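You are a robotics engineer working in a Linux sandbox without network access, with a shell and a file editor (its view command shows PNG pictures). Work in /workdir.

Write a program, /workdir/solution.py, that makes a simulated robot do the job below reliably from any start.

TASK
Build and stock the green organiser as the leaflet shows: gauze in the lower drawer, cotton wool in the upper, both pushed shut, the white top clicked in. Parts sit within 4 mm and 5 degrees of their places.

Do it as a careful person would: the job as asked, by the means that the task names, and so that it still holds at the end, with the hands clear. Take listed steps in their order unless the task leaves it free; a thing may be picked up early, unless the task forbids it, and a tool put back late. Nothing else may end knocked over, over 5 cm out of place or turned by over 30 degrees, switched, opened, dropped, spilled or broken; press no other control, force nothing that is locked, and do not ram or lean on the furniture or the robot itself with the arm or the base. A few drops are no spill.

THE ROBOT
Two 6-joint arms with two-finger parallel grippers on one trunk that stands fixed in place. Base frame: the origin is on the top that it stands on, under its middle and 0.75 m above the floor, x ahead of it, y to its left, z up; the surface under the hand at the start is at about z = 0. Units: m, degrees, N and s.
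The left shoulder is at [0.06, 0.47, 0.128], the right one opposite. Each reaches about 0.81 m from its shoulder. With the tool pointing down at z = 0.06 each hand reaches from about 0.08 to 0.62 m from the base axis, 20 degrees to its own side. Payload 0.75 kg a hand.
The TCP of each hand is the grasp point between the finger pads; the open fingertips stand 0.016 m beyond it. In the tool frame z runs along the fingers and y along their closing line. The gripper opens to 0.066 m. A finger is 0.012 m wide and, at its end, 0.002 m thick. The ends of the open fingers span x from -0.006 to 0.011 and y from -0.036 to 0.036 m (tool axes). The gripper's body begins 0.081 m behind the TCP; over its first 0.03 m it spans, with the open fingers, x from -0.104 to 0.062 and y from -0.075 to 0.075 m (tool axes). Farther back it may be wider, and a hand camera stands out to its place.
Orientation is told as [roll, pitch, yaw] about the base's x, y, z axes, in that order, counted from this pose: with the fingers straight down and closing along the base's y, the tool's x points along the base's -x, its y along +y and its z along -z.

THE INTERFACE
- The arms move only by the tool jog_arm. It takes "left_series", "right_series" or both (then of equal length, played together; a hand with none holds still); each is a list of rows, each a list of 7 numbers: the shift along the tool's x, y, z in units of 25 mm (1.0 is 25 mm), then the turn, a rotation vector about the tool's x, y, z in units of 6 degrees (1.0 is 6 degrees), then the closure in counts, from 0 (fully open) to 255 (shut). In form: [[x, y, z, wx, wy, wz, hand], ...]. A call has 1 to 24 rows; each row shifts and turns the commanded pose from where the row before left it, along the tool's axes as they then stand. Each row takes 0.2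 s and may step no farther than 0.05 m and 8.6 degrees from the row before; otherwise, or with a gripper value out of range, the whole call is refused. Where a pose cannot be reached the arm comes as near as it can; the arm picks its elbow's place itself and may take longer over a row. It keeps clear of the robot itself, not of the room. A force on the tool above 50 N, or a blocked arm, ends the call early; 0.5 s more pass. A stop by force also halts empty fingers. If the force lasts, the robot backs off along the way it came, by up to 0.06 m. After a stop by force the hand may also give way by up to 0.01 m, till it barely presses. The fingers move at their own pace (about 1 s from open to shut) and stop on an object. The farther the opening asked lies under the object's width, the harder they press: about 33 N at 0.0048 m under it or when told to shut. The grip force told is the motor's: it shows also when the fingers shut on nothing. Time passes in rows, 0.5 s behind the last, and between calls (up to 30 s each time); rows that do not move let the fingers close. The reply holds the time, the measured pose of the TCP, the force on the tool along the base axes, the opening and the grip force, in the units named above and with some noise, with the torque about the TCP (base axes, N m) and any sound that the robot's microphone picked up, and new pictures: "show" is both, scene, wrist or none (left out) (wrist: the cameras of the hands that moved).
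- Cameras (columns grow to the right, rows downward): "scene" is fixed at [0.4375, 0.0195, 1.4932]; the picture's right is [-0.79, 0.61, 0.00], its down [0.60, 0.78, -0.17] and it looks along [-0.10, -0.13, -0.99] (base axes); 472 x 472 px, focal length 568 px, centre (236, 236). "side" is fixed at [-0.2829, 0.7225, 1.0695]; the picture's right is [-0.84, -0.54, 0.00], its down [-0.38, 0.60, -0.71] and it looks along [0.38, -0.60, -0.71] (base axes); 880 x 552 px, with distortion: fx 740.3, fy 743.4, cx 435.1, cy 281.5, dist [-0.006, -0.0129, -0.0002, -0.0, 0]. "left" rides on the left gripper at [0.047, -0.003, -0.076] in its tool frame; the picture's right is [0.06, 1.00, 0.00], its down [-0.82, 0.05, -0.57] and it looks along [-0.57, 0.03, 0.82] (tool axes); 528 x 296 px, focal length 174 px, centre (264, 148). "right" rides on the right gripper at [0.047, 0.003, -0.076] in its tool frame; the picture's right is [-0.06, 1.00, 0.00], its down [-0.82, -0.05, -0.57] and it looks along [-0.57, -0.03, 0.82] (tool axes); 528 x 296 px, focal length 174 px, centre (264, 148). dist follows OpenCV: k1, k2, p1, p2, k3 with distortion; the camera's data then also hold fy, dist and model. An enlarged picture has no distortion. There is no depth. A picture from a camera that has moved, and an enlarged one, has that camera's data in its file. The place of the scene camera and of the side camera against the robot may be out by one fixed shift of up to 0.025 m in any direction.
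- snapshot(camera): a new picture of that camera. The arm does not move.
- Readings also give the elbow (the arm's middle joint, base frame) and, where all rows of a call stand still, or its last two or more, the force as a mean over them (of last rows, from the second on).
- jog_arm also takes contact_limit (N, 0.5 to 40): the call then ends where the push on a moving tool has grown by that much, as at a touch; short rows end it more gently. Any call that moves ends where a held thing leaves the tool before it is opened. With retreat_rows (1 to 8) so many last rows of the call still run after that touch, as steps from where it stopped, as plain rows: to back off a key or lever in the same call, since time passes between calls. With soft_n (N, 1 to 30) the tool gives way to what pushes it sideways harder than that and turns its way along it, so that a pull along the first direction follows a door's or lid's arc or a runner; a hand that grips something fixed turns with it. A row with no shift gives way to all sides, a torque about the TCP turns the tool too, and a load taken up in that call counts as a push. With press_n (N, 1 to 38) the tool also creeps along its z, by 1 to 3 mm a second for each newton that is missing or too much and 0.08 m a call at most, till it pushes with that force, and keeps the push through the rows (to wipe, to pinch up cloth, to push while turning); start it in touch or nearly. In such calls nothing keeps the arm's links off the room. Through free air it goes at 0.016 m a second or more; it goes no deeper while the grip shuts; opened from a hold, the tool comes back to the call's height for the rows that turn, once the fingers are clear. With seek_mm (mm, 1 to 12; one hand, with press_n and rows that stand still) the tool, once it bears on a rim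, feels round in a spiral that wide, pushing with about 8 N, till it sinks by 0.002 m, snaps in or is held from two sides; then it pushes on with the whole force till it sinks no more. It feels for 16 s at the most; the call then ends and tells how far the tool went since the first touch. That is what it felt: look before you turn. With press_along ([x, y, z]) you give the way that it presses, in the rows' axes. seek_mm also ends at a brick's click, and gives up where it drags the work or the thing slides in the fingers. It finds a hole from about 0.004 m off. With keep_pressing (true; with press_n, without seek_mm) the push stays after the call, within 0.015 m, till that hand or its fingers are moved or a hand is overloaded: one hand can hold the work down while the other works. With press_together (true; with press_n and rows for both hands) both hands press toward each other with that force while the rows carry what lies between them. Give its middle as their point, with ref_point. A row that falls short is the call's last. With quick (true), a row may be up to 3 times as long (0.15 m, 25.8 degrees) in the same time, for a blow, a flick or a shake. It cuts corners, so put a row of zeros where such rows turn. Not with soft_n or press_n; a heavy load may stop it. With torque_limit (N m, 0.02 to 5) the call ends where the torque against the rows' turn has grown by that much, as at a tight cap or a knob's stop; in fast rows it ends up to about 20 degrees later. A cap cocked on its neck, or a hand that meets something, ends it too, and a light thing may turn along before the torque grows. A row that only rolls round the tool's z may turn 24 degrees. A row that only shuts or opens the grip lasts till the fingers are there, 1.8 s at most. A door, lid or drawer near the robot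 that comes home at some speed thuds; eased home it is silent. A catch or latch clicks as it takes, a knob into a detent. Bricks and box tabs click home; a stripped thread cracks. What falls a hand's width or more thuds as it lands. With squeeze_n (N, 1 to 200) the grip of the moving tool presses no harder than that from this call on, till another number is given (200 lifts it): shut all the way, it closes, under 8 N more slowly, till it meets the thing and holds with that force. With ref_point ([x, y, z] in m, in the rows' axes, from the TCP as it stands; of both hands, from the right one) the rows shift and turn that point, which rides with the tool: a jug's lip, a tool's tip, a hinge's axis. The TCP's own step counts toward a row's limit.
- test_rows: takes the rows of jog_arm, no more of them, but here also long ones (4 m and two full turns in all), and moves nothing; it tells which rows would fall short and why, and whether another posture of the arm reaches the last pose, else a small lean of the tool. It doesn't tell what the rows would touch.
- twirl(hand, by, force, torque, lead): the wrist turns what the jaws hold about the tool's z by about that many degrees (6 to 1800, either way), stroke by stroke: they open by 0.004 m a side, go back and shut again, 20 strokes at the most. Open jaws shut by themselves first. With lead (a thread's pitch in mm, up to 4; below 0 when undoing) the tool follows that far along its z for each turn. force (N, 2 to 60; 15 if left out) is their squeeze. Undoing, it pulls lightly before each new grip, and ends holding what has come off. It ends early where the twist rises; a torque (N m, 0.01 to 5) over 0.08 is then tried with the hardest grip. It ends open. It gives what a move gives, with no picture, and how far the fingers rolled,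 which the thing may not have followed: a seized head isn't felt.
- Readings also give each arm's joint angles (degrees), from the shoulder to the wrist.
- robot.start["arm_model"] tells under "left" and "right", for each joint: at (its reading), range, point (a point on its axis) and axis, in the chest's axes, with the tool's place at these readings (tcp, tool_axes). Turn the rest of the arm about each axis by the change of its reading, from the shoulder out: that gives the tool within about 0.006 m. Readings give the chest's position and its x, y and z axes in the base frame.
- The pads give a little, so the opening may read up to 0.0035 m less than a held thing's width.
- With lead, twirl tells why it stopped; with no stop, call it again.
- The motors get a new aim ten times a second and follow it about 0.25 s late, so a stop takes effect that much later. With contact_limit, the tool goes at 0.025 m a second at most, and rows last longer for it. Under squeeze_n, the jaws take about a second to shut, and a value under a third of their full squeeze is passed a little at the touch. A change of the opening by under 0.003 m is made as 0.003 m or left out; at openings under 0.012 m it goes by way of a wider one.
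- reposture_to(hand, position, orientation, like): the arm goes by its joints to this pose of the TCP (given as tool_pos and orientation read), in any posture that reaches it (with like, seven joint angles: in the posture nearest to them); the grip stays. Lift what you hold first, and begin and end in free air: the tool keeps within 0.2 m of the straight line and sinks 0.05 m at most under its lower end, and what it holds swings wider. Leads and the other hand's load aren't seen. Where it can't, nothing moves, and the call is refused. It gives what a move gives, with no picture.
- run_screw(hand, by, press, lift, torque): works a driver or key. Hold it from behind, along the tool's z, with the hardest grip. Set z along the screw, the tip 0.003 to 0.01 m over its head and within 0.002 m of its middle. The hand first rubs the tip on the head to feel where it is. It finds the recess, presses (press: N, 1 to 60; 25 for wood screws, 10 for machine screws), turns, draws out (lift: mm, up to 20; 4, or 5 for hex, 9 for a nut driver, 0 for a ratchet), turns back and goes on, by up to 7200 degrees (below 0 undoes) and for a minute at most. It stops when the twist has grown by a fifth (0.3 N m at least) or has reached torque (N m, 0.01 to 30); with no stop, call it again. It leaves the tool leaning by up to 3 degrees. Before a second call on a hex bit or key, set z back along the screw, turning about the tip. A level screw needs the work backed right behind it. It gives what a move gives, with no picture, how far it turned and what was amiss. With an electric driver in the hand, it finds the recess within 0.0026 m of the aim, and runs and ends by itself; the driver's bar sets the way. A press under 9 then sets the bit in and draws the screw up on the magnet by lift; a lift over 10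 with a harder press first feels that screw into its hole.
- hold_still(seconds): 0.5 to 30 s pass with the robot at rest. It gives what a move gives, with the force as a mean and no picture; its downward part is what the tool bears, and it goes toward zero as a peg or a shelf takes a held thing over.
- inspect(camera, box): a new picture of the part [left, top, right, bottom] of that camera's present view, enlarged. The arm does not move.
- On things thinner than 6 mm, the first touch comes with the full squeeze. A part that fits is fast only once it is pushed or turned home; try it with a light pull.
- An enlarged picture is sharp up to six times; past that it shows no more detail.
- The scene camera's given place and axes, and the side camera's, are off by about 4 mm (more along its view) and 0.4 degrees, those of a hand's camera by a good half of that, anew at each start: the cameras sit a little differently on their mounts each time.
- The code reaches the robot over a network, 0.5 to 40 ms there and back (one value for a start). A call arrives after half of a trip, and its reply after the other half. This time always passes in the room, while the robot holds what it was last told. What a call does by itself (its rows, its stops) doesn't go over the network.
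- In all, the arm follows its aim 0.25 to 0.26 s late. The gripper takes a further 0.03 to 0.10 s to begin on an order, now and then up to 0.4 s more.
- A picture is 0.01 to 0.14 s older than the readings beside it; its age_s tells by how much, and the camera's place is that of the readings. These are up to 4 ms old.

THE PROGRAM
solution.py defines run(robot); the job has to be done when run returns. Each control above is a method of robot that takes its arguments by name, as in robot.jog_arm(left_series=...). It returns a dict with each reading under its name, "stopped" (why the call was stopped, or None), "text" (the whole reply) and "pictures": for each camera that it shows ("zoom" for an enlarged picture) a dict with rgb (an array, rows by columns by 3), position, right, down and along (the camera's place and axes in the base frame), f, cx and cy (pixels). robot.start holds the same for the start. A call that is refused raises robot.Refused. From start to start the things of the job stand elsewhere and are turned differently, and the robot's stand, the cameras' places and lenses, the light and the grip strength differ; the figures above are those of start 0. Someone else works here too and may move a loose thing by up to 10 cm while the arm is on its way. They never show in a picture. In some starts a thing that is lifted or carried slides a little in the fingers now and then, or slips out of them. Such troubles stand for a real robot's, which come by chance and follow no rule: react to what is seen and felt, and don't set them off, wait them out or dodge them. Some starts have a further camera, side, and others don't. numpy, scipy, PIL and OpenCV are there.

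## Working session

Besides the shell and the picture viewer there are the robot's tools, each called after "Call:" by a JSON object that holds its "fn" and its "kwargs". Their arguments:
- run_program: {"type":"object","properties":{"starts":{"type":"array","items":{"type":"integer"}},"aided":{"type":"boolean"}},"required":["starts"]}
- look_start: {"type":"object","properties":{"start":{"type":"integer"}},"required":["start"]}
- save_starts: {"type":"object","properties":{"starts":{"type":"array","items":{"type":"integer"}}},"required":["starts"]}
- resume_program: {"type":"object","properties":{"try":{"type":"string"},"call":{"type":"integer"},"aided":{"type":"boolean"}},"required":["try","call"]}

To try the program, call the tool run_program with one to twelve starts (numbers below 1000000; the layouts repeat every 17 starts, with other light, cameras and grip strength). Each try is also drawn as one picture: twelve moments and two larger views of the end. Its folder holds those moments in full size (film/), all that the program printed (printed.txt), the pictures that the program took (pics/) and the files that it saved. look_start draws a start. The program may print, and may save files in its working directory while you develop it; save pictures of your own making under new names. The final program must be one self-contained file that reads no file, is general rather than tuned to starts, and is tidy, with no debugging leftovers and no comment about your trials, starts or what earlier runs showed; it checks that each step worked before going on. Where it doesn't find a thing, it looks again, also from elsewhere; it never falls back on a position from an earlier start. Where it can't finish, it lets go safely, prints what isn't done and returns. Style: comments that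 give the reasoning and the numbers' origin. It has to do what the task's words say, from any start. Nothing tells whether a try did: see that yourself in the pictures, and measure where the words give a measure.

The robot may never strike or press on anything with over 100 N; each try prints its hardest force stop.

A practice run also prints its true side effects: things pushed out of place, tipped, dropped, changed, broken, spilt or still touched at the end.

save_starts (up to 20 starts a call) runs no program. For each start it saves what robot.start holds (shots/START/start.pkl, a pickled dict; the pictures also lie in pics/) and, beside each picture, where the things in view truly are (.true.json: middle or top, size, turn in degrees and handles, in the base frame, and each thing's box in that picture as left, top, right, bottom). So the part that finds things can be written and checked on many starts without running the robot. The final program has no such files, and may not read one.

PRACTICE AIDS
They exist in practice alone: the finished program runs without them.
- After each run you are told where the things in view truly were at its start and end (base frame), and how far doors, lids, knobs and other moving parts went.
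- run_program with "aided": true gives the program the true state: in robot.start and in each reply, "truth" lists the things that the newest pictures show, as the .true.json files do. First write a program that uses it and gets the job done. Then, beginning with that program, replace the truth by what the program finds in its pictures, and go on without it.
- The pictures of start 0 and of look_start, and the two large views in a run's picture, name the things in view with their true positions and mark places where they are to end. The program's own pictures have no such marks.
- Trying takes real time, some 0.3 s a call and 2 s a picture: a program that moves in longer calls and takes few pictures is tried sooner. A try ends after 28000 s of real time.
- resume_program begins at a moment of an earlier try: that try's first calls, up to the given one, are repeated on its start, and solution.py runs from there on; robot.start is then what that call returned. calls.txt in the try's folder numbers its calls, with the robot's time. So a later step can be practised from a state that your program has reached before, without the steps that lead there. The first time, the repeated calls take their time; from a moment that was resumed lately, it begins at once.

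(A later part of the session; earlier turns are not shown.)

```bash
cd /workdir && wc -l src/*.py && cat src/m_jobs.py
```

```text
   129 src/a_geometry.py
   179 src/b_shapes.py
   155 src/c_models.py
   305 src/d_vision.py
   102 src/e_body.py
    68 src/f_world.py
   326 src/g_arm.py
   148 src/h_bench.py
   149 src/i_watch.py
   196 src/k_survey.py
   388 src/m_jobs.py
   335 src/n_parts.py
    39 src/z_main.py
  2519 total


# --------------------------------------------------------------------------------------
# Taking a thing and putting it in its place
# --------------------------------------------------------------------------------------

LIFT = shift(z=26 * MM)          # clears the boards and the rack's pegs
SHUT_TIPS = box((-6 * MM, 6 * MM), (-2.4 * MM, 2.4 * MM), (TIP,))
AWKWARD = 10                     # a plan that costs more strains the arm or the grip
FINGER_POINTS = box((-0.02, 0.02), (-0.02, 0.02), (0,))


def rate(arm, costs, tools, stages, enough=40):
    """Adds to each option's cost the strain and the tightness of its row of tool poses; infinite if it won't do.
    A stage is a slice of the rows, with the hand and the obstacles that it has to clear there.
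    The options are tried in the order of their promise, till enough good ones are found."""
    rated = np.full(len(costs), np.inf)
    if not len(costs):
        return rated
    q = arm.chain.joints(np.array(tools))
    promise = costs + arm.strain(q).max(1)
    promise[np.abs(np.diff(q, axis=1)).max((1, 2)) > 60 * DEG] = np.inf
    order = np.argsort(promise)[:np.isfinite(promise).sum()]
    for first in range(0, len(order), 30):
        if np.isfinite(rated).sum() < enough:
            batch = order[first:first + 30]
            rated[batch] = promise[batch]
            for part, hand, obstacles in stages:
                if len(batch):
                    room = arm.clearance(q[batch, part].reshape(-1, 6), hand, obstacles).reshape(len(batch), -1).min(1)
                    rated[batch] += np.where(room < 0.8 * MM, np.inf, 2 * (1 - room / FREE) ** 2)
                    batch = batch[np.isfinite(rated[batch])]
    return rated


def cheapest(options, limit=np.inf):
    """The rest of the option whose first item, its cost, is least."""
    cost, *rest = min(options, key=lambda option: option[0], default=[np.inf])
    if cost >= limit:
        raise Setback("no arm can get there")
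    return rest


def let_go(arm):
    """Takes a held thing back to where it was picked up. With no way there, it is lowered onto what is under it."""
    thing, (lifted, gripped) = arm.hand.load, arm.hand.source @ inverse(arm.hand.grip)
    try:
        q = arm.chain.joints(lifted)
        arm.travel(*cheapest([(arm.strain(q), q)]))
        arm.steer(lifted, FINGER_POINTS, np.eye(3) / MM)
    except Setback:
        gripped = shift(z=gripped[2, 3] - arm.tool[2, 3]) @ arm.tool
    down = arm.line(arm.tool, gripped, 2 * MM)
    free = (arm.strain(down) < np.inf) & (arm.clearance(down, arm.hand, arm.bench.fixtures[1:] + arm.bench.things) > 0)
    if free[0]:
        arm.glide(arm.chain.tool(down[free.cumprod().sum() - 1]), speed=0.02, in_air=False, may_stop=False)
    arm.back_out(arm.hand.opening + 14 * MM)
    thing.haunts = [thing.pose]
    arm.bench.lose(thing)


class Job:
    """Subclasses give the grasps and the ways. A way is a row of the thing's poses in the shell:
    in free air, hovering just before it enters, at the entrance, and on to where it is let go."""

    opening, release = 28 * MM, 16 * MM   # of the fingers, to take the thing and to let it go
    squeeze = 200                         # N; 200 is no limit
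    thin = True                           # whether it is held by a thin wall
    stirred = True                        # whether it is stirred if it snags
    lean = 1                              # degrees by which it may stand askew before it is taken
    turns = HALF_TURNS                    # that leave the thing as it is
    slants = (30, 58)                     # of the watching camera, in degrees from straight down
    allowed = (0.6, 0.6, 1.5)             # mm along the shell's axes by which the thing may miss before it enters
    play = ((3, 2), (9, 6))               # mm and degrees by which it settles when let go: as a rule, and at worst
    tolerance = (3.5, 3.5, 3.5)           # mm by which it may seem off when it is home; the cameras err by up to 3

    def __init__(self, bench, thing):
        self.bench, self.shell, self.thing = bench, bench.shell, thing
        self.arm = self.grasp = self.way = self.watch = None
        self.shell_corners = self.grip = None   # as they were when the way was chosen
        self.cramped = False              # whether the thing lies under the shelf or nearly so
        self.wary = thing.shape in LIKENESS   # of faint ends; those of a divider are too small to tell anything
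        self.failed = []                  # grasps that have been tried in vain
        self.errands = 0                  # moves that have been made to prepare this job

    # ---- planning

    def pinches(self, edge, depth, yaw=0, cost=0.0, tilts=range(-60, 61, 10), leans=(0,)):
        """Costs and tool poses (thing's frame) with the fingertips `depth` beyond a point of its upper edge.
        A tilt keeps the pads flat on the thing; a lean does not."""
        return [(cost + (tilt / 50) ** 2 + (lean / 7) ** 2, self.thing.at(*edge) @ turn(EZ, yaw * DEG) @ turn(EX, lean * DEG)
                 @ turn(EY, tilt * DEG) @ DOWN @ flip @ shift(z=depth - TIP))
                for tilt in tilts for lean in leans for flip in HALF_TURNS]

    def settled(self, grasp):
        """A thin wall turns till it lies flat between the pads."""
        closing = grasp[:3, 1]
        return pose(grasp[:3, 3], rot(np.cross(closing, closing.round())) @ grasp[:3, :3]) if self.thin else grasp

    def leading_points(self):
        """The corners of what enters first (thing's frame)."""
        low, high = self.thing.solids.low, self.thing.solids.high
        return box((low[0], high[0]), (low[1], high[1]), (0, min(high[2], 25 * MM)))

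    def taking(self, arm, grasp):
        tool = self.thing.pose @ grasp
        depth = self.shell.corners[:, 2].max() - self.thing.corners[:, 2].min() if self.bench.in_shell(self.thing) else 0
        # Under the shelf the elbow has no room to rise, so there the thing is lifted slantwise, the way the hand came.
        lift = shift(*tool[:2, 2] * BACK[2, 3] * self.cramped, max(LIFT[2, 3], depth + 10 * MM))
        return [arm.chain.eased(tool @ BACK), tool, arm.chain.eased(lift @ tool)]

    def putting(self, arm, grasp, way):
        above = shift(z=max(0, self.shell.solids.high[2] + 18 * MM - way[0][2, 3])) @ way[0]
        tools = self.shell.pose @ np.array([above, *way]) @ grasp
        return [*map(arm.chain.eased, tools[:2]), *tools[2:], arm.chain.eased(tools[-1] @ BACK)]

    def misgiving(self, grasp):
        """What speaks against a grasp as the thing lies. The pads should close along a level line, or they would
        tip it; near the shelf, the hand should come from the open side; and what has failed may fail again."""
        tool = inverse(self.bench.workplace) @ self.thing.pose @ grasp
        failures = sum(grasp[:3, 2] @ other[:3, 2] > 0.9 for other in self.failed)
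        return 10 * tool[2, 1] ** 2 + 4 * (0.8 + tool[1, 2]) * self.cramped + 4 * failures

    def open_ways(self, obstacles):
        near = [body for body in self.bench.around_shell if body in obstacles]
        return [(cost, np.array(way) @ symmetry) for cost, way in self.ways()
                if not any(meet(body, self.thing.placed(self.shell.pose @ T)) for body in near for T in way)
                for symmetry in self.turns]

    def options(self, arm, grasps, ways, obstacles):
        pairs = [(cost + more, grasp, way) for cost, grasp in grasps if cost < np.inf for more, way in ways]
        costs = rate(arm, [pair[0] for pair in pairs], [self.putting(arm, self.settled(grasp), way) for _, grasp, way in pairs],
                     [(slice(None), Hand(self.release), obstacles)], 80)
        return [(cost, arm, *pair[1:]) for cost, pair in zip(costs, pairs)]

    def plan(self, limit=np.inf, ignored=()):
        """Chooses the arm, the grasp and the way. Returns the bodies that they will fill."""
        bench, thing = self.bench, self.thing
        table, *obstacles = [body for body in bench.bodies(but=thing) if body not in ignored]
        ways = self.open_ways(obstacles)
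        self.cramped = apply(inverse(bench.workplace), thing.centre)[1] < 60 * MM and thing.shape in HANDLING
        costs, grasps = zip(*[(cost + self.misgiving(grasp), grasp) for cost, grasp in self.grasps()])
        options = []
        for arm in bench.arms:
            rated = rate(arm, costs, [self.taking(arm, grasp) for grasp in grasps],
                         [(slice(2), Hand(self.opening), [table, thing, *bench.boards]),
                          (slice(3), Hand(self.opening), [body for body in obstacles if body not in bench.boards])], 150)
            options += self.options(arm, zip(rated, grasps), ways, [table, *obstacles])
        self.arm, self.grasp, self.way = cheapest(options, limit)
        tools = self.taking(self.arm, self.grasp) + self.putting(self.arm, self.settled(self.grasp), self.way)
        postures = self.arm.chain.joints(np.array(tools))
        return self.arm.bodies(postures, Hand(self.opening)) + [thing.placed(self.shell.pose @ T) for T in self.way]

    def try_plan(self, limit=np.inf, ignored=()):
        with suppress(Setback):
            return self.plan(limit, ignored)
        return []

    def prepare(self):
        """Plans, or returns an errand that has to come first: to move what is in the way,
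        to bring the thing to where both arms reach it, or to shift the shell."""
        bench, thing = self.bench, self.thing
        if self.try_plan(AWKWARD):
            return None
        others = [other for other in bench.loose if other is not thing and other.shape in HANDLING]
        needed = self.try_plan(AWKWARD, others)
        errands = [SetAside(HANDLING[other.shape](bench, other), needed)
                   for other in others if any(meet(other, body) for body in needed)]
        if not needed and thing.shape in HANDLING and self.open_ways(bench.fixtures + bench.boards):
            errands = [SetAside(self, [])]
        shifts = [ShiftShell(self, [] if needed else others), *(ShiftShell(errand, []) for errand in errands)]
        for errand in errands + shifts if self.errands < 3 else shifts[:1] + errands:
            if errand.try_plan():
                self.errands += 1
                return errand
        self.plan()
        return None

    # ---- taking

    def sight(self, reach):
        thing = self.thing
        view = self.bench.look(self.arm, thing.corners, 15 * MM)
        leaning = swivelled(thing.pose, thing.centre, thing.pose[:3, 0], range(-2 * self.lean, 2 * self.lean + 1, 2))
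        fit = locate(view, thing, doubt((4, 4, 2), (self.lean, 1, 2), about=thing.solids.middle), reach, leaning)
        # Shade may also hide its ends, so they raise a doubt only once.
        if fit.match < 0.35 or reach and self.wary and fit.weakest_match(thing.shape) < 0.52:
            self.wary = False
            self.bench.lose(thing)
            raise Setback(f"the {thing.name} is not where it was")
        thing.pose = fit.pose

    def take(self):
        arm, thing = self.arm, self.thing
        thing.haunts = [thing.pose]
        self.failed.append(self.grasp)
        above = [arm.chain.eased(thing.pose @ self.grasp @ shift(z=-back)) for back in (0.11, 0.085, 0.06, 0.035, 0)]
        above = arm.chain.joints(np.array(above))
        arm.other.give_way(arm.bodies(above, Hand(), 25 * MM))
        free = arm.is_free(above, arm.obstacles(), Hand()) & (arm.strain(above) < np.inf)
        if free[:3].any():
            arm.travel(above[free.argmax()])
            arm.set_opening(FULL_OPENING)
        else:
            arm.set_opening(self.opening)
            arm.travel(above[3])
        self.sight(30)
        arm.set_opening(self.opening)
        arm.glide(self.taking(arm, self.grasp)[0], speed=0.1)
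        self.sight(0)
        before, goal, lifted = self.taking(arm, self.grasp)
        arm.steer(before, FINGER_POINTS, goal[:3, :3] / (3 * MM, 1.5 * MM, 5 * MM))
        with arm.venture():
            arm.glide(goal)
            arm.steer(goal, FINGER_POINTS, goal[:3, :3] / (2 * MM, 1 * MM, 1.5 * MM))
            arm.set_opening(0, squeeze_n=self.squeeze)
            if not (EMPTY < arm.hand.opening < 4.5 * MM if self.thin else arm.hand.opening > 14 * MM):
                arm.set_opening(self.opening)
                raise Setback(f"the fingers did not shut on the {thing.name} alone")
        # The pads centre and square the thing; what the hand missed by in their plane stays.
        miss = numbers(inverse(goal) @ arm.tool) * (1, 0, 1, 0, 1, 0)
        arm.hand.load, arm.hand.grip = thing, inverse(self.settled(self.grasp) @ small(miss))
        lifted = lifted @ inverse(goal) @ arm.tool
        arm.hand.source = [lifted, arm.tool] @ arm.hand.grip
        arm.glide(lifted, speed=0.04)
        self.failed.pop()

    # ---- putting

    def tool_for(self, place):
        return self.shell.pose @ place @ inverse(self.arm.hand.grip)

    def misses(self, place, points=None):
        """By how much points of the thing (else the leading ones) miss a place, along the shell's axes."""
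        points = self.leading_points() if points is None else points
        return apply(inverse(self.shell.pose) @ self.thing.pose, points) - apply(place, points)

    @property
    def gauge(self):
        return self.shell.pose[:3, :3] / self.allowed / MM

    def measure(self, shell_only=False):
        self.watch.measure(shell_only)
        if np.abs(self.shell.corners - self.shell_corners).max() > 18 * MM:
            raise Setback("the shell has moved")
        if self.bench.holds(self.thing) and gap(self.grip, self.arm.hand.grip)[1] > 15 * DEG:
            raise Setback("it has swivelled in the fingers")

    def bring_over(self):
        """Chooses the way anew for the grip as it is, and takes the thing to above it. Returns the way's postures."""
        arm, obstacles = self.arm, self.bench.bodies(but=self.thing)
        actual, planned = inverse(arm.hand.grip), self.settled(self.grasp)
        # The plan has some room to spare, so it still holds for a grip that is close to the planned one.
        close = all(np.less(gap(actual, planned), (5 * MM, 5 * DEG)))
        grasps = [(0, actual), (AWKWARD, planned)][:1 + close]
        try:
            _, grasp, self.way = cheapest(self.options(arm, grasps, self.open_ways(obstacles), obstacles))
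        except Setback:
            self.failed.append(self.grasp)
            let_go(arm)
            raise
        postures = arm.chain.joints(np.array(self.putting(arm, grasp, self.way)))
        arm.other.give_way(arm.bodies(postures, arm.hand, 15 * MM))
        arm.travel(postures[0])
        return postures

    def carry(self):
        arm, postures = self.arm, self.bring_over()
        self.shell_corners, self.grip, self.thing.haunts = self.shell.corners, arm.hand.grip, [self.shell.pose @ self.home]
        self.watch = Watch(self, self.shell.pose @ self.way[2], [postures[3], *postures], self.leading_points(), self.gauge)
        if sweep(*postures[:2]) > 10 * MM:
            self.measure(shell_only=True)
            arm.glide(arm.chain.eased(self.tool_for(self.way[0])), speed=0.1)
        self.measure()
        arm.steer(arm.chain.eased(self.tool_for(self.way[0])), apply(arm.hand.grip, self.leading_points()), np.eye(3) / (6 * MM))

    def steer_to(self, place, slack=1):
        self.arm.steer(self.tool_for(place), apply(self.arm.hand.grip, self.leading_points()), self.gauge / slack)

    def hover(self, place):
        """Brings the thing to a place in free air, as the cameras see it."""
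        for slack in (3, 1, 1):
            if np.abs(self.misses(place)).max() > 3 * MM:
                self.steer_to(place, slack)
                self.measure()
        self.steer_to(place)

    def advance(self, places):
        """Goes through the poses and tells whether the thing has got that far."""
        onward = unit(places[-1][:3, 3] - self.way[1][:3, 3]).round()
        stirs = [shift(2 * MM * math.cos(k * math.pi / 2), 2 * MM * math.sin(k * math.pi / 2)) @ places[-1] for k in range(7)]
        for path in (places, [*stirs, places[-1]])[:1 + self.stirred]:
            self.arm.glide(*map(self.tool_for, path), speed=0.02, in_air=False)
            self.measure()
            misses = self.misses(places[-1])
            if (np.abs(misses - np.outer((misses @ onward).clip(0), onward)) < np.maximum(self.tolerance, 3.5) * MM).all():
                return True
        return False

    def enter(self, *steps):
        for _ in range(4):
            self.hover(self.way[1])
            before = self.arm.tool
            with self.arm.venture():
                if all(self.advance(places) for places in steps):
                    return
            self.arm.glide(before, speed=0.03, in_air=False)
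            self.measure()
        raise Setback(f"the {self.thing.name} does not go in")

    def leave(self, place):
        self.arm.glide(self.tool_for(place), speed=0.04, in_air=False)
        self.arm.back_out(self.release)

    def reach_for(self, point, stroke, lean):
        """Brings shut fingertips before a point (mm) of the thing, to push it by a stroke (shell's frame).
        The fingers had best point along `lean`. Returns the tool's pose at the touch."""
        bench, thing, axes = self.bench, self.thing, self.shell.pose[:3, :3]
        along, options = unit(axes @ stroke), []

        def tools(hand):
            touch = pose((thing.pose @ thing.at(*point))[:3, 3]) @ hand
            return [LIFT @ pose(-15 * MM * along) @ touch, pose(-8 * MM * along) @ touch, touch, pose(axes @ stroke) @ touch]

        costs, hands = [], []
        for tilt, bearing, spin in itertools.product(range(4, 61, 8), range(0, 360, 20), range(0, 360, 45)):
            hand = turn(EZ, bearing * DEG) @ turn(EX, tilt * DEG) @ DOWN @ turn(EZ, spin * DEG)
            tips, aslant = apply(hand, SHUT_TIPS), math.acos(hand[:3, 2] @ unit(axes @ lean))
            if aslant < 45 * DEG and hand[:3, 2] @ along > 0.4:
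                costs.append((aslant / (35 * DEG)) ** 2)
                hands.append(pose(-tips[tips @ along > (tips @ along).max() - 1 * MM].mean(0)) @ hand)
        stages = [(slice(4), Hand(0), bench.bodies(but=thing)), (slice(2), Hand(0), [thing])]
        for arm in bench.arms:
            options += zip(rate(arm, costs, [tools(hand) for hand in hands], stages), itertools.repeat(arm), hands)
        self.arm, hand = arm, _ = cheapest(options)
        postures = arm.chain.joints(np.array(tools(hand)))
        arm.other.give_way(arm.bodies(postures, Hand(0), 10 * MM))
        arm.set_opening(0, squeeze_n=200)
        if arm.hand.opening > EMPTY:
            arm.back_out(self.release)
            raise Setback("something was still between the fingers")
        arm.travel(postures[0])
        self.shell_corners = self.shell.corners
        self.watch = Watch(self, self.shell.pose @ self.home, [postures[2], *postures], thing.solids.bounds, np.eye(3))
        self.measure()
        _, before, touch, _ = tools(hand)
        arm.glide(before)
        arm.steer(before, [TIP * EZ], np.eye(3) / (2 * MM))
        return touch

    # ---- the whole

    def offset(self):
        """How far the thing's corners lie from home at most, along each of the shell's axes (mm)."""
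        return min((np.abs(self.misses(self.home @ T, self.thing.solids.bounds)).max(0) for T in self.turns), key=norm) / MM

    def is_home(self):
        return (self.offset() < self.tolerance).all()

    def needs_push(self):
        return False

    def do(self):
        bench, in_doubt, setbacks = self.bench, True, []
        for _ in range(20):
            try:
                if in_doubt:
                    roll_call(bench)
                in_doubt = False
                if self.thing in bench.lost or self.shell in bench.lost:
                    break
                if bench.holds(self.thing):
                    self.put()
                elif self.is_home():
                    return
                elif self.needs_push():
                    self.push()
                elif errand := self.prepare():
                    errand.do()
                else:
                    self.take()
            except Setback as setback:
                print(f"{self.thing.name}: {setback}")
                in_doubt = True
                setbacks.append(str(setback))
                if setbacks.count(str(setback)) > 3:
                    break
        raise Setback(f"the {self.thing.name} could not be {'found' if self.thing in bench.lost else 'put in its place'}")
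```

```bash
cd /workdir && cat src/n_parts.py
```

```text
# --------------------------------------------------------------------------------------
# How each kind of part is handled
# --------------------------------------------------------------------------------------

class DividerJob(Job):
    lean = 3                              # it sits loosely between the pegs
    play = (((0.8, 2, 3), (2, 1, 1)), ((0, 6, 9), (6, 1, 4)))   # lengthwise the walls leave it no room

    def __init__(self, bench, thing, divider):
        super().__init__(bench, thing)
        self.divider = divider
        self.home = self.place(FLOOR)
        # Beside its grooves, it would stand over 5 mm off.
        self.allowed, self.tolerance = ((0.6, 1.2, 1.2), (6, 3.5, 3.5)) if divider.grooves else ((1.2, 0.5, 1.2), (3.5, 6, 3.5))

    def grasps(self):
        # The fingers are some 22 mm wide where they cross the edge, and must keep off the grooves.
        spots = {0: (-8, 0, 8), 1: (-34, -22, 22, 34), 2: (-46, 0, 46)}[len(self.divider.grooves)]
        return [grasp for x in spots for depth, cost in ((20 * MM, 0), (14 * MM, 0.4))
                for grasp in self.pinches((x, 0, self.divider.height), depth, 0, cost + abs(x) / 80,
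                                          range(-48, 49, 6), (-8, -4, 0, 4, 8))]

    def place(self, z, toward_wall=0.0):
        x, y, yaw = self.divider.seat
        return self.shell.at(*((x, y) + np.array(self.divider.wall) * toward_wall), z) @ turn(EZ, yaw * DEG)

    def ways(self):
        edge, place = self.divider.edge, self.place
        return [(0, [place(RIM + 18 if any(self.divider.wall) else edge + 30, -8), place(edge + 4, -2.5), place(edge + 2.5, 1),
                     place(edge - 7, 0.8), place(self.divider.mouth - 10), place(FLOOR)])]

    def put(self):
        self.carry()
        way = self.way
        self.enter(*([way[2:4], way[4:5]] if self.divider.grooves else [way[2:5]]))
        self.leave(way[5])
        self.measure()


class DrawerJob(Job):
    opening, release = 32 * MM, 22 * MM
    stirred = False                       # it would only push the shell away
    turns = (np.eye(4),)
    slants = (45, 72)
    allowed = (0.6, 1.5, 0.8)
    play = (((0.6, 3, 0.7), (1, 0.3, 0.5)), ((0, 25, 0), 0))   # in its slot it can only slide
    tolerance = (6, 3, 6)

    def __init__(self, bench, thing, sill=FLOOR):
        super().__init__(bench, thing)
        self.sill = sill
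        self.home = self.place(2 * DRAWER_Y, 0)

    def grasps(self):
        """By the front half of a side wall, so that the back end can go well in before the fingers near the shell."""
        return [grasp for side in (-1, 1) for y in (-50, -35, -20, -5)
                for grasp in self.pinches((side * (DRAWER_X - 0.95), y, DRAWER_Z), 24 * MM, 90, abs(y) / 100,
                                          leans=(-12, -6, 0, 6, 12))]

    def leading_points(self):
        return box((-DRAWER_X, DRAWER_X), (DRAWER_Y - 30, DRAWER_Y), (0, DRAWER_Z)) * MM * self.thing.scale

    def place(self, depth, rise):
        """The drawer with its back end `depth` inside the shell."""
        return self.shell.at(BAY_X, -76 - DRAWER_Y + depth, self.sill + rise)

    def ways(self):
        # The slot is only 3 to 4 mm higher than the drawer. Coming in on a downward slope, it slips
        # in even if it first meets the slot's lintel. The upper one stays up only with its middle well in.
        entry = [self.place(-14, 26), self.place(-3.5, 3.9), self.place(7, 0.2), self.place(11, -1)]
        return [((100 - depth) / 200, entry + [self.place(y, 0) for y in np.linspace(25, depth, 5)])
                for depth in ((50, 70, 90) if self.sill == FLOOR else (90, 100))]

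    def put(self):
        self.carry()
        self.enter(self.way[2:4], self.way[5:6])
        self.leave(self.way[-1])
        self.measure()

    def needs_push(self):
        """Is its back end in the slot?"""
        return (np.abs(self.misses(self.home).mean(0)) < np.array([12, 2 * DRAWER_Y - 10, 12]) * MM * self.thing.scale).all()

    def push(self):
        def rest():
            return -self.misses(self.home)[:, 1].mean()

        touch = self.reach_for((0, -DRAWER_Y - 12, 21), EY * max(rest(), MM), EY - EZ)
        along = self.shell.pose[:3, 1]
        # The arm is soft and the shell light: 4 mm more press it shut and shift the shell by next to nothing.
        shut = pose(along * (rest() + 4 * MM)) @ touch
        self.arm.glide(shut, speed=0.03, in_air=False)
        self.thing.pose, self.watch.faint = self.shell.pose @ self.home, True   # flush and green on green
        self.arm.glide(pose(-20 * MM * along) @ shut, LIFT @ pose(-30 * MM * along) @ shut, in_air=False)
        self.measure()


class StockJob(Job):
    opening, thin = FULL_OPENING, False
    squeeze = 5                           # cartons and soft things are marked from about 7 N on
    slants = (15, 50)
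    allowed = (1.0, 2.0, 2.5)
    tolerance = (24, 40, 16)              # anywhere on the drawer's floor

    def __init__(self, bench, thing, sill=FLOOR):
        super().__init__(bench, thing)
        self.release = 2 * thing.solids.high[0] + 5 * MM
        self.home = self.shell.at(BAY_X, SHUT_Y, sill + 1.8)

    def grasps(self):
        height = self.thing.shape.high[2] / MM
        return [grasp for y in range(-30, 31, 10) for part, cost in ((0.42, 0), (0.56, 2))
                for grasp in self.pinches((0, y, part * height), 0, 90, cost + abs(y) / 20, leans=(-12, -6, 0, 6, 12))]

    def ways(self):
        """Down through the open bay, as deep as the hand can follow."""
        return [((z - 60) / 8, [self.shell.at(BAY_X, SHUT_Y, height) for height in (RIM + 18, RIM + 4, RIM - 10, z)])
                for z in range(60, 84, 3)]

    def measure(self, shell_only=False):
        # It is the fingers that must fit between the ledges. The thing has room to spare, and loses its shape in the grip.
        super().measure(self.bench.holds(self.thing))

    def put(self):
        self.carry()
        self.hover(self.way[1])
        self.leave(self.way[-1])
        self.arm.set_opening(FULL_OPENING)
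        self.thing.pose = self.shell.pose @ self.home
        self.measure()


class BottleJob(Job):
    opening, release, thin = 54 * MM, 46 * MM, False
    turns = [turn(EZ, angle * DEG) for angle in range(0, 360, 30)]
    allowed = (0.8, 0.8, 2.0)
    play = (((3, 3, 0.7), 0.4), ((9, 9, 0), (3, 3, 0)))   # it stands on the floor

    def __init__(self, bench, thing):
        super().__init__(bench, thing)
        self.home = self.shell.at((TRAY_X + PLATE + TRAY_RIGHT) / 2, BACK_ROW, FLOOR)

    def grasps(self):
        """By the cap; a lying bottle also by its body, though only to stand it up."""
        if self.thing.pose[2, 2] > 0.7:
            return [grasp for yaw in range(0, 180, 30) for grasp in self.pinches((0, 0, 102), 9 * MM, yaw, 0, range(-75, 76, 15))]
        up = math.atan2(self.thing.pose[2, 1], self.thing.pose[2, 0]) / DEG
        return [(cost / 4, grasp) for aside in (-20, -10, 0, 10, 20) for z in (12, 35, 60)
                for cost, grasp in self.pinches((0, 0, z), 7 * MM, up + aside, abs(z - 45) / 10,
                                                range(30, 151, 6), range(-24, 25, 12))]

    def leading_points(self):
        return np.outer((0, 0.7), EZ * self.thing.solids.high)

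    def ways(self):
        return [(0, [self.shell.at(z=z) @ self.home for z in (RIM + 18, 72, 48, 11, 3.5)])]

    def put(self):
        self.carry()
        self.enter(self.way[2:4])
        self.hover(self.way[4])   # any further move would add to the error, so it is let go just above the floor
        self.arm.back_out(self.release)
        self.thing.pose = self.shell.pose @ shift(*self.misses(self.home).mean(0)[:2]) @ self.home
        self.measure()

    def is_home(self):
        """Nothing holds it in its place, so part of the 4 mm is left for the cameras' error."""
        foot, cap = self.misses(self.home, np.outer((0, 1), EZ * self.thing.solids.high)) / MM
        return norm(foot[:2] + cap[:2]) / 2 < 2.4 and norm(cap - foot) < 8 and abs(foot[2]) < 5


class TopJob(Job):
    opening = 20 * MM
    slants = (40, 65)
    play = (((1, 1, 2), (1.5, 1.5, 0.7)), (6, 6))
    tolerance = (5, 5, 4)

    def __init__(self, bench, thing):
        super().__init__(bench, thing)
        self.home, self.presses = self.shell.at(BAY_X, 0, LEDGE), 0

    def grasps(self):
        """By the rib or by a wall. A tilted fingertip dips in with its corner, so it need not go as deep."""
        spots = [(x, 0, 0) for x in (-22, 0, 22)]
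        spots += [(side * (TOP_X - 1.25), y, 90) for side in (-1, 1) for y in (-54, -46, -22, 22, 46, 54)]
        spots += [(x, side * (TOP_Y - 1.25), 0) for side in (-1, 1) for x in (-22, 0, 22)]
        dips = (10, range(-42, 43, 7)), (4, (-60, -56, -52, -47, 47, 52, 56, 60))
        return [grasp for x, y, yaw in spots for depth, tilts in dips
                for grasp in self.pinches((x, y, TOP_Z), depth * MM * self.thing.scale, yaw, math.hypot(x, y) / 50,
                                          tilts, range(-18, 19, 6))]

    def ways(self):
        return [(0, [self.shell.at(BAY_X, 0, z) for z in (RIM + 18, RIM + 3.5, RIM - 5)])]

    def put(self):
        self.presses, self.bench.sounds = 0, ""
        self.carry()
        self.enter(self.way[2:])
        self.leave(self.way[2])
        self.measure()

    @property
    def clicked(self):
        return self.presses > 0 and "snap" in self.bench.sounds

    def is_home(self):
        """It sinks too little to be seen when it clicks. If no click is heard, two rounds of pressing have to do."""
        return self.clicked or self.presses > 1 and super().is_home()

    def needs_push(self):
        return (self.offset() < (5, 5, 8)).all() and self.presses < 3

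    def push(self):
        touch = self.reach_for((0, 20 * (-1) ** self.presses, 3), -5 * MM * EZ, -EZ)
        arm = self.arm
        self.presses += 1
        with arm.venture():
            arm.glide(shift(z=-3 * MM) @ touch, speed=0.02, in_air=False)
            for newtons in (14, 24, 34, 42):   # a push fit takes up to 28 N, and the joints' friction some more
                if not self.clicked:
                    arm.press(-newtons * EZ)
        if not self.clicked:
            print("top: no click was heard")
        arm.glide(shift(z=45 * MM) @ touch, in_air=False)
        self.measure()


class Errand(Job):
    """A move that only prepares a job."""

    turns, done = (np.eye(4),), False

    def prepare(self):
        self.plan()

    def is_home(self):
        return self.done


class SetAside(Errand):
    """Puts a job's thing down on the table between the arms, out of the needed space."""

    def __init__(self, job, needed):
        super().__init__(job.bench, job.thing)
        self.grasps, self.opening, self.release, self.squeeze = job.grasps, job.opening, job.opening, job.squeeze
        self.thin, self.needed = job.thin, needed

    def ways(self):
        bench, thing = self.bench, self.thing
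        keep_off = bench.bodies(but=thing)[1:] + self.needed
        spots = sorted(itertools.product(np.arange(0.06, 0.3, 0.02), np.arange(-0.3, 0.1, 0.02)),
                       key=lambda xy: math.dist(xy, (0.18, -0.05)))
        ways = [(2, self.way)] if bench.holds(thing) else []
        for cost, rest in enumerate(RESTS[thing.shape]):
            places = (level(x, y, bench.table, bench.random.uniform(-math.pi, math.pi)) @ scaled(rest, thing.scale)
                      for x, y in spots for _ in range(3))
            free = (T for T in places if not any(meet(thing.placed(T), body, 30 * MM) for body in keep_off))
            ways += [(4 * cost, inverse(self.shell.pose) @ [LIFT @ T, T]) for T in itertools.islice(free, 24)]
        return ways

    def put(self):
        self.bring_over()
        self.arm.glide(self.arm.chain.eased(self.tool_for(self.way[0])), speed=0.1)
        self.leave(self.way[1])
        self.done = True


class ShiftShell(Errand):
    """Drags the shell by a wall, so that a job can be planned once the ignored things are gone."""

    opening = 20 * MM

    def __init__(self, job, ignored):
        super().__init__(job.bench, job.shell)
        self.job, self.ignored, self.start = job, ignored, None

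    def grasps(self):
        """By the front wall or else by a tall one, away from the grooves."""
        spots = [(-6, -INSIDE_Y - 1.3, FRONT, 0), (TRAY_X, -INSIDE_Y - 1.3, FRONT, 0),
                 (TRAY_LEFT - 1.25, -2, RIM, 90), (8, INSIDE_Y + 1.3, RIM, 0)]
        return [grasp for x, y, z, yaw in spots
                for grasp in self.pinches((x, y, z), (7 if yaw else 18) * MM, yaw, (abs(x) + z) / 40)]

    def taking(self, arm, grasp):
        tool = self.shell.pose @ grasp
        return [arm.chain.eased(tool @ BACK), tool, tool]

    def putting(self, arm, grasp, way):
        return self.taking(arm, way[0] @ grasp)

    def is_clear(self, goal):
        """Does the shell get there without nearing anything that is close to it?"""
        path = np.array([between(self.shell.pose, goal, part) for part in np.linspace(0, 1, 9)])
        rooms = (body.solids.gaps(self.shell.solids, inverse(body.pose) @ path, 5 * MM) for body in self.bench.around_shell)
        return all(room.min() > min(room[0], 5 * MM) - 1 * MM for room in rooms)

    def helps(self, goal):
        here = self.shell.pose
        self.bench.move_shell(goal)
        planned = self.job.try_plan(AWKWARD - 2, self.ignored)   # it will not end just there
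        self.bench.move_shell(here)
        return bool(planned)

    @cached_property
    def goals(self):
        """A few places that help, as near as can be to where the shell stood at first."""
        for radius in (0, 25, 40, 70, 100):
            goals = [pose(step * MM) @ self.bench.shell_origin for step in ring(radius, 0, 12 if radius else 1)]
            goals = [goal for goal in goals
                     if gap(goal, self.shell.pose)[0] > 12 * MM and self.is_clear(goal) and self.helps(goal)]
            if goals:
                return goals
        return []

    def ways(self):
        self.start = self.shell.pose
        return [(20 * np.mean([gap(goal, other)[0] for other in self.goals]), [inverse(self.start) @ goal])
                for goal in self.goals]

    def open_ways(self, obstacles):
        return self.ways()

    def put(self):
        bench, shell = self.bench, self.shell
        self.leave(self.way[0])
        shell.pose = self.start
        bench.move_shell(self.start @ self.way[0])
        self.done = True
        bench.lose(shell)
        roll_call(bench)


HANDLING = {DRAWER: DrawerJob, GAUZE: StockJob, COTTON: StockJob, BOTTLE: BottleJob, TOP: TopJob}
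```

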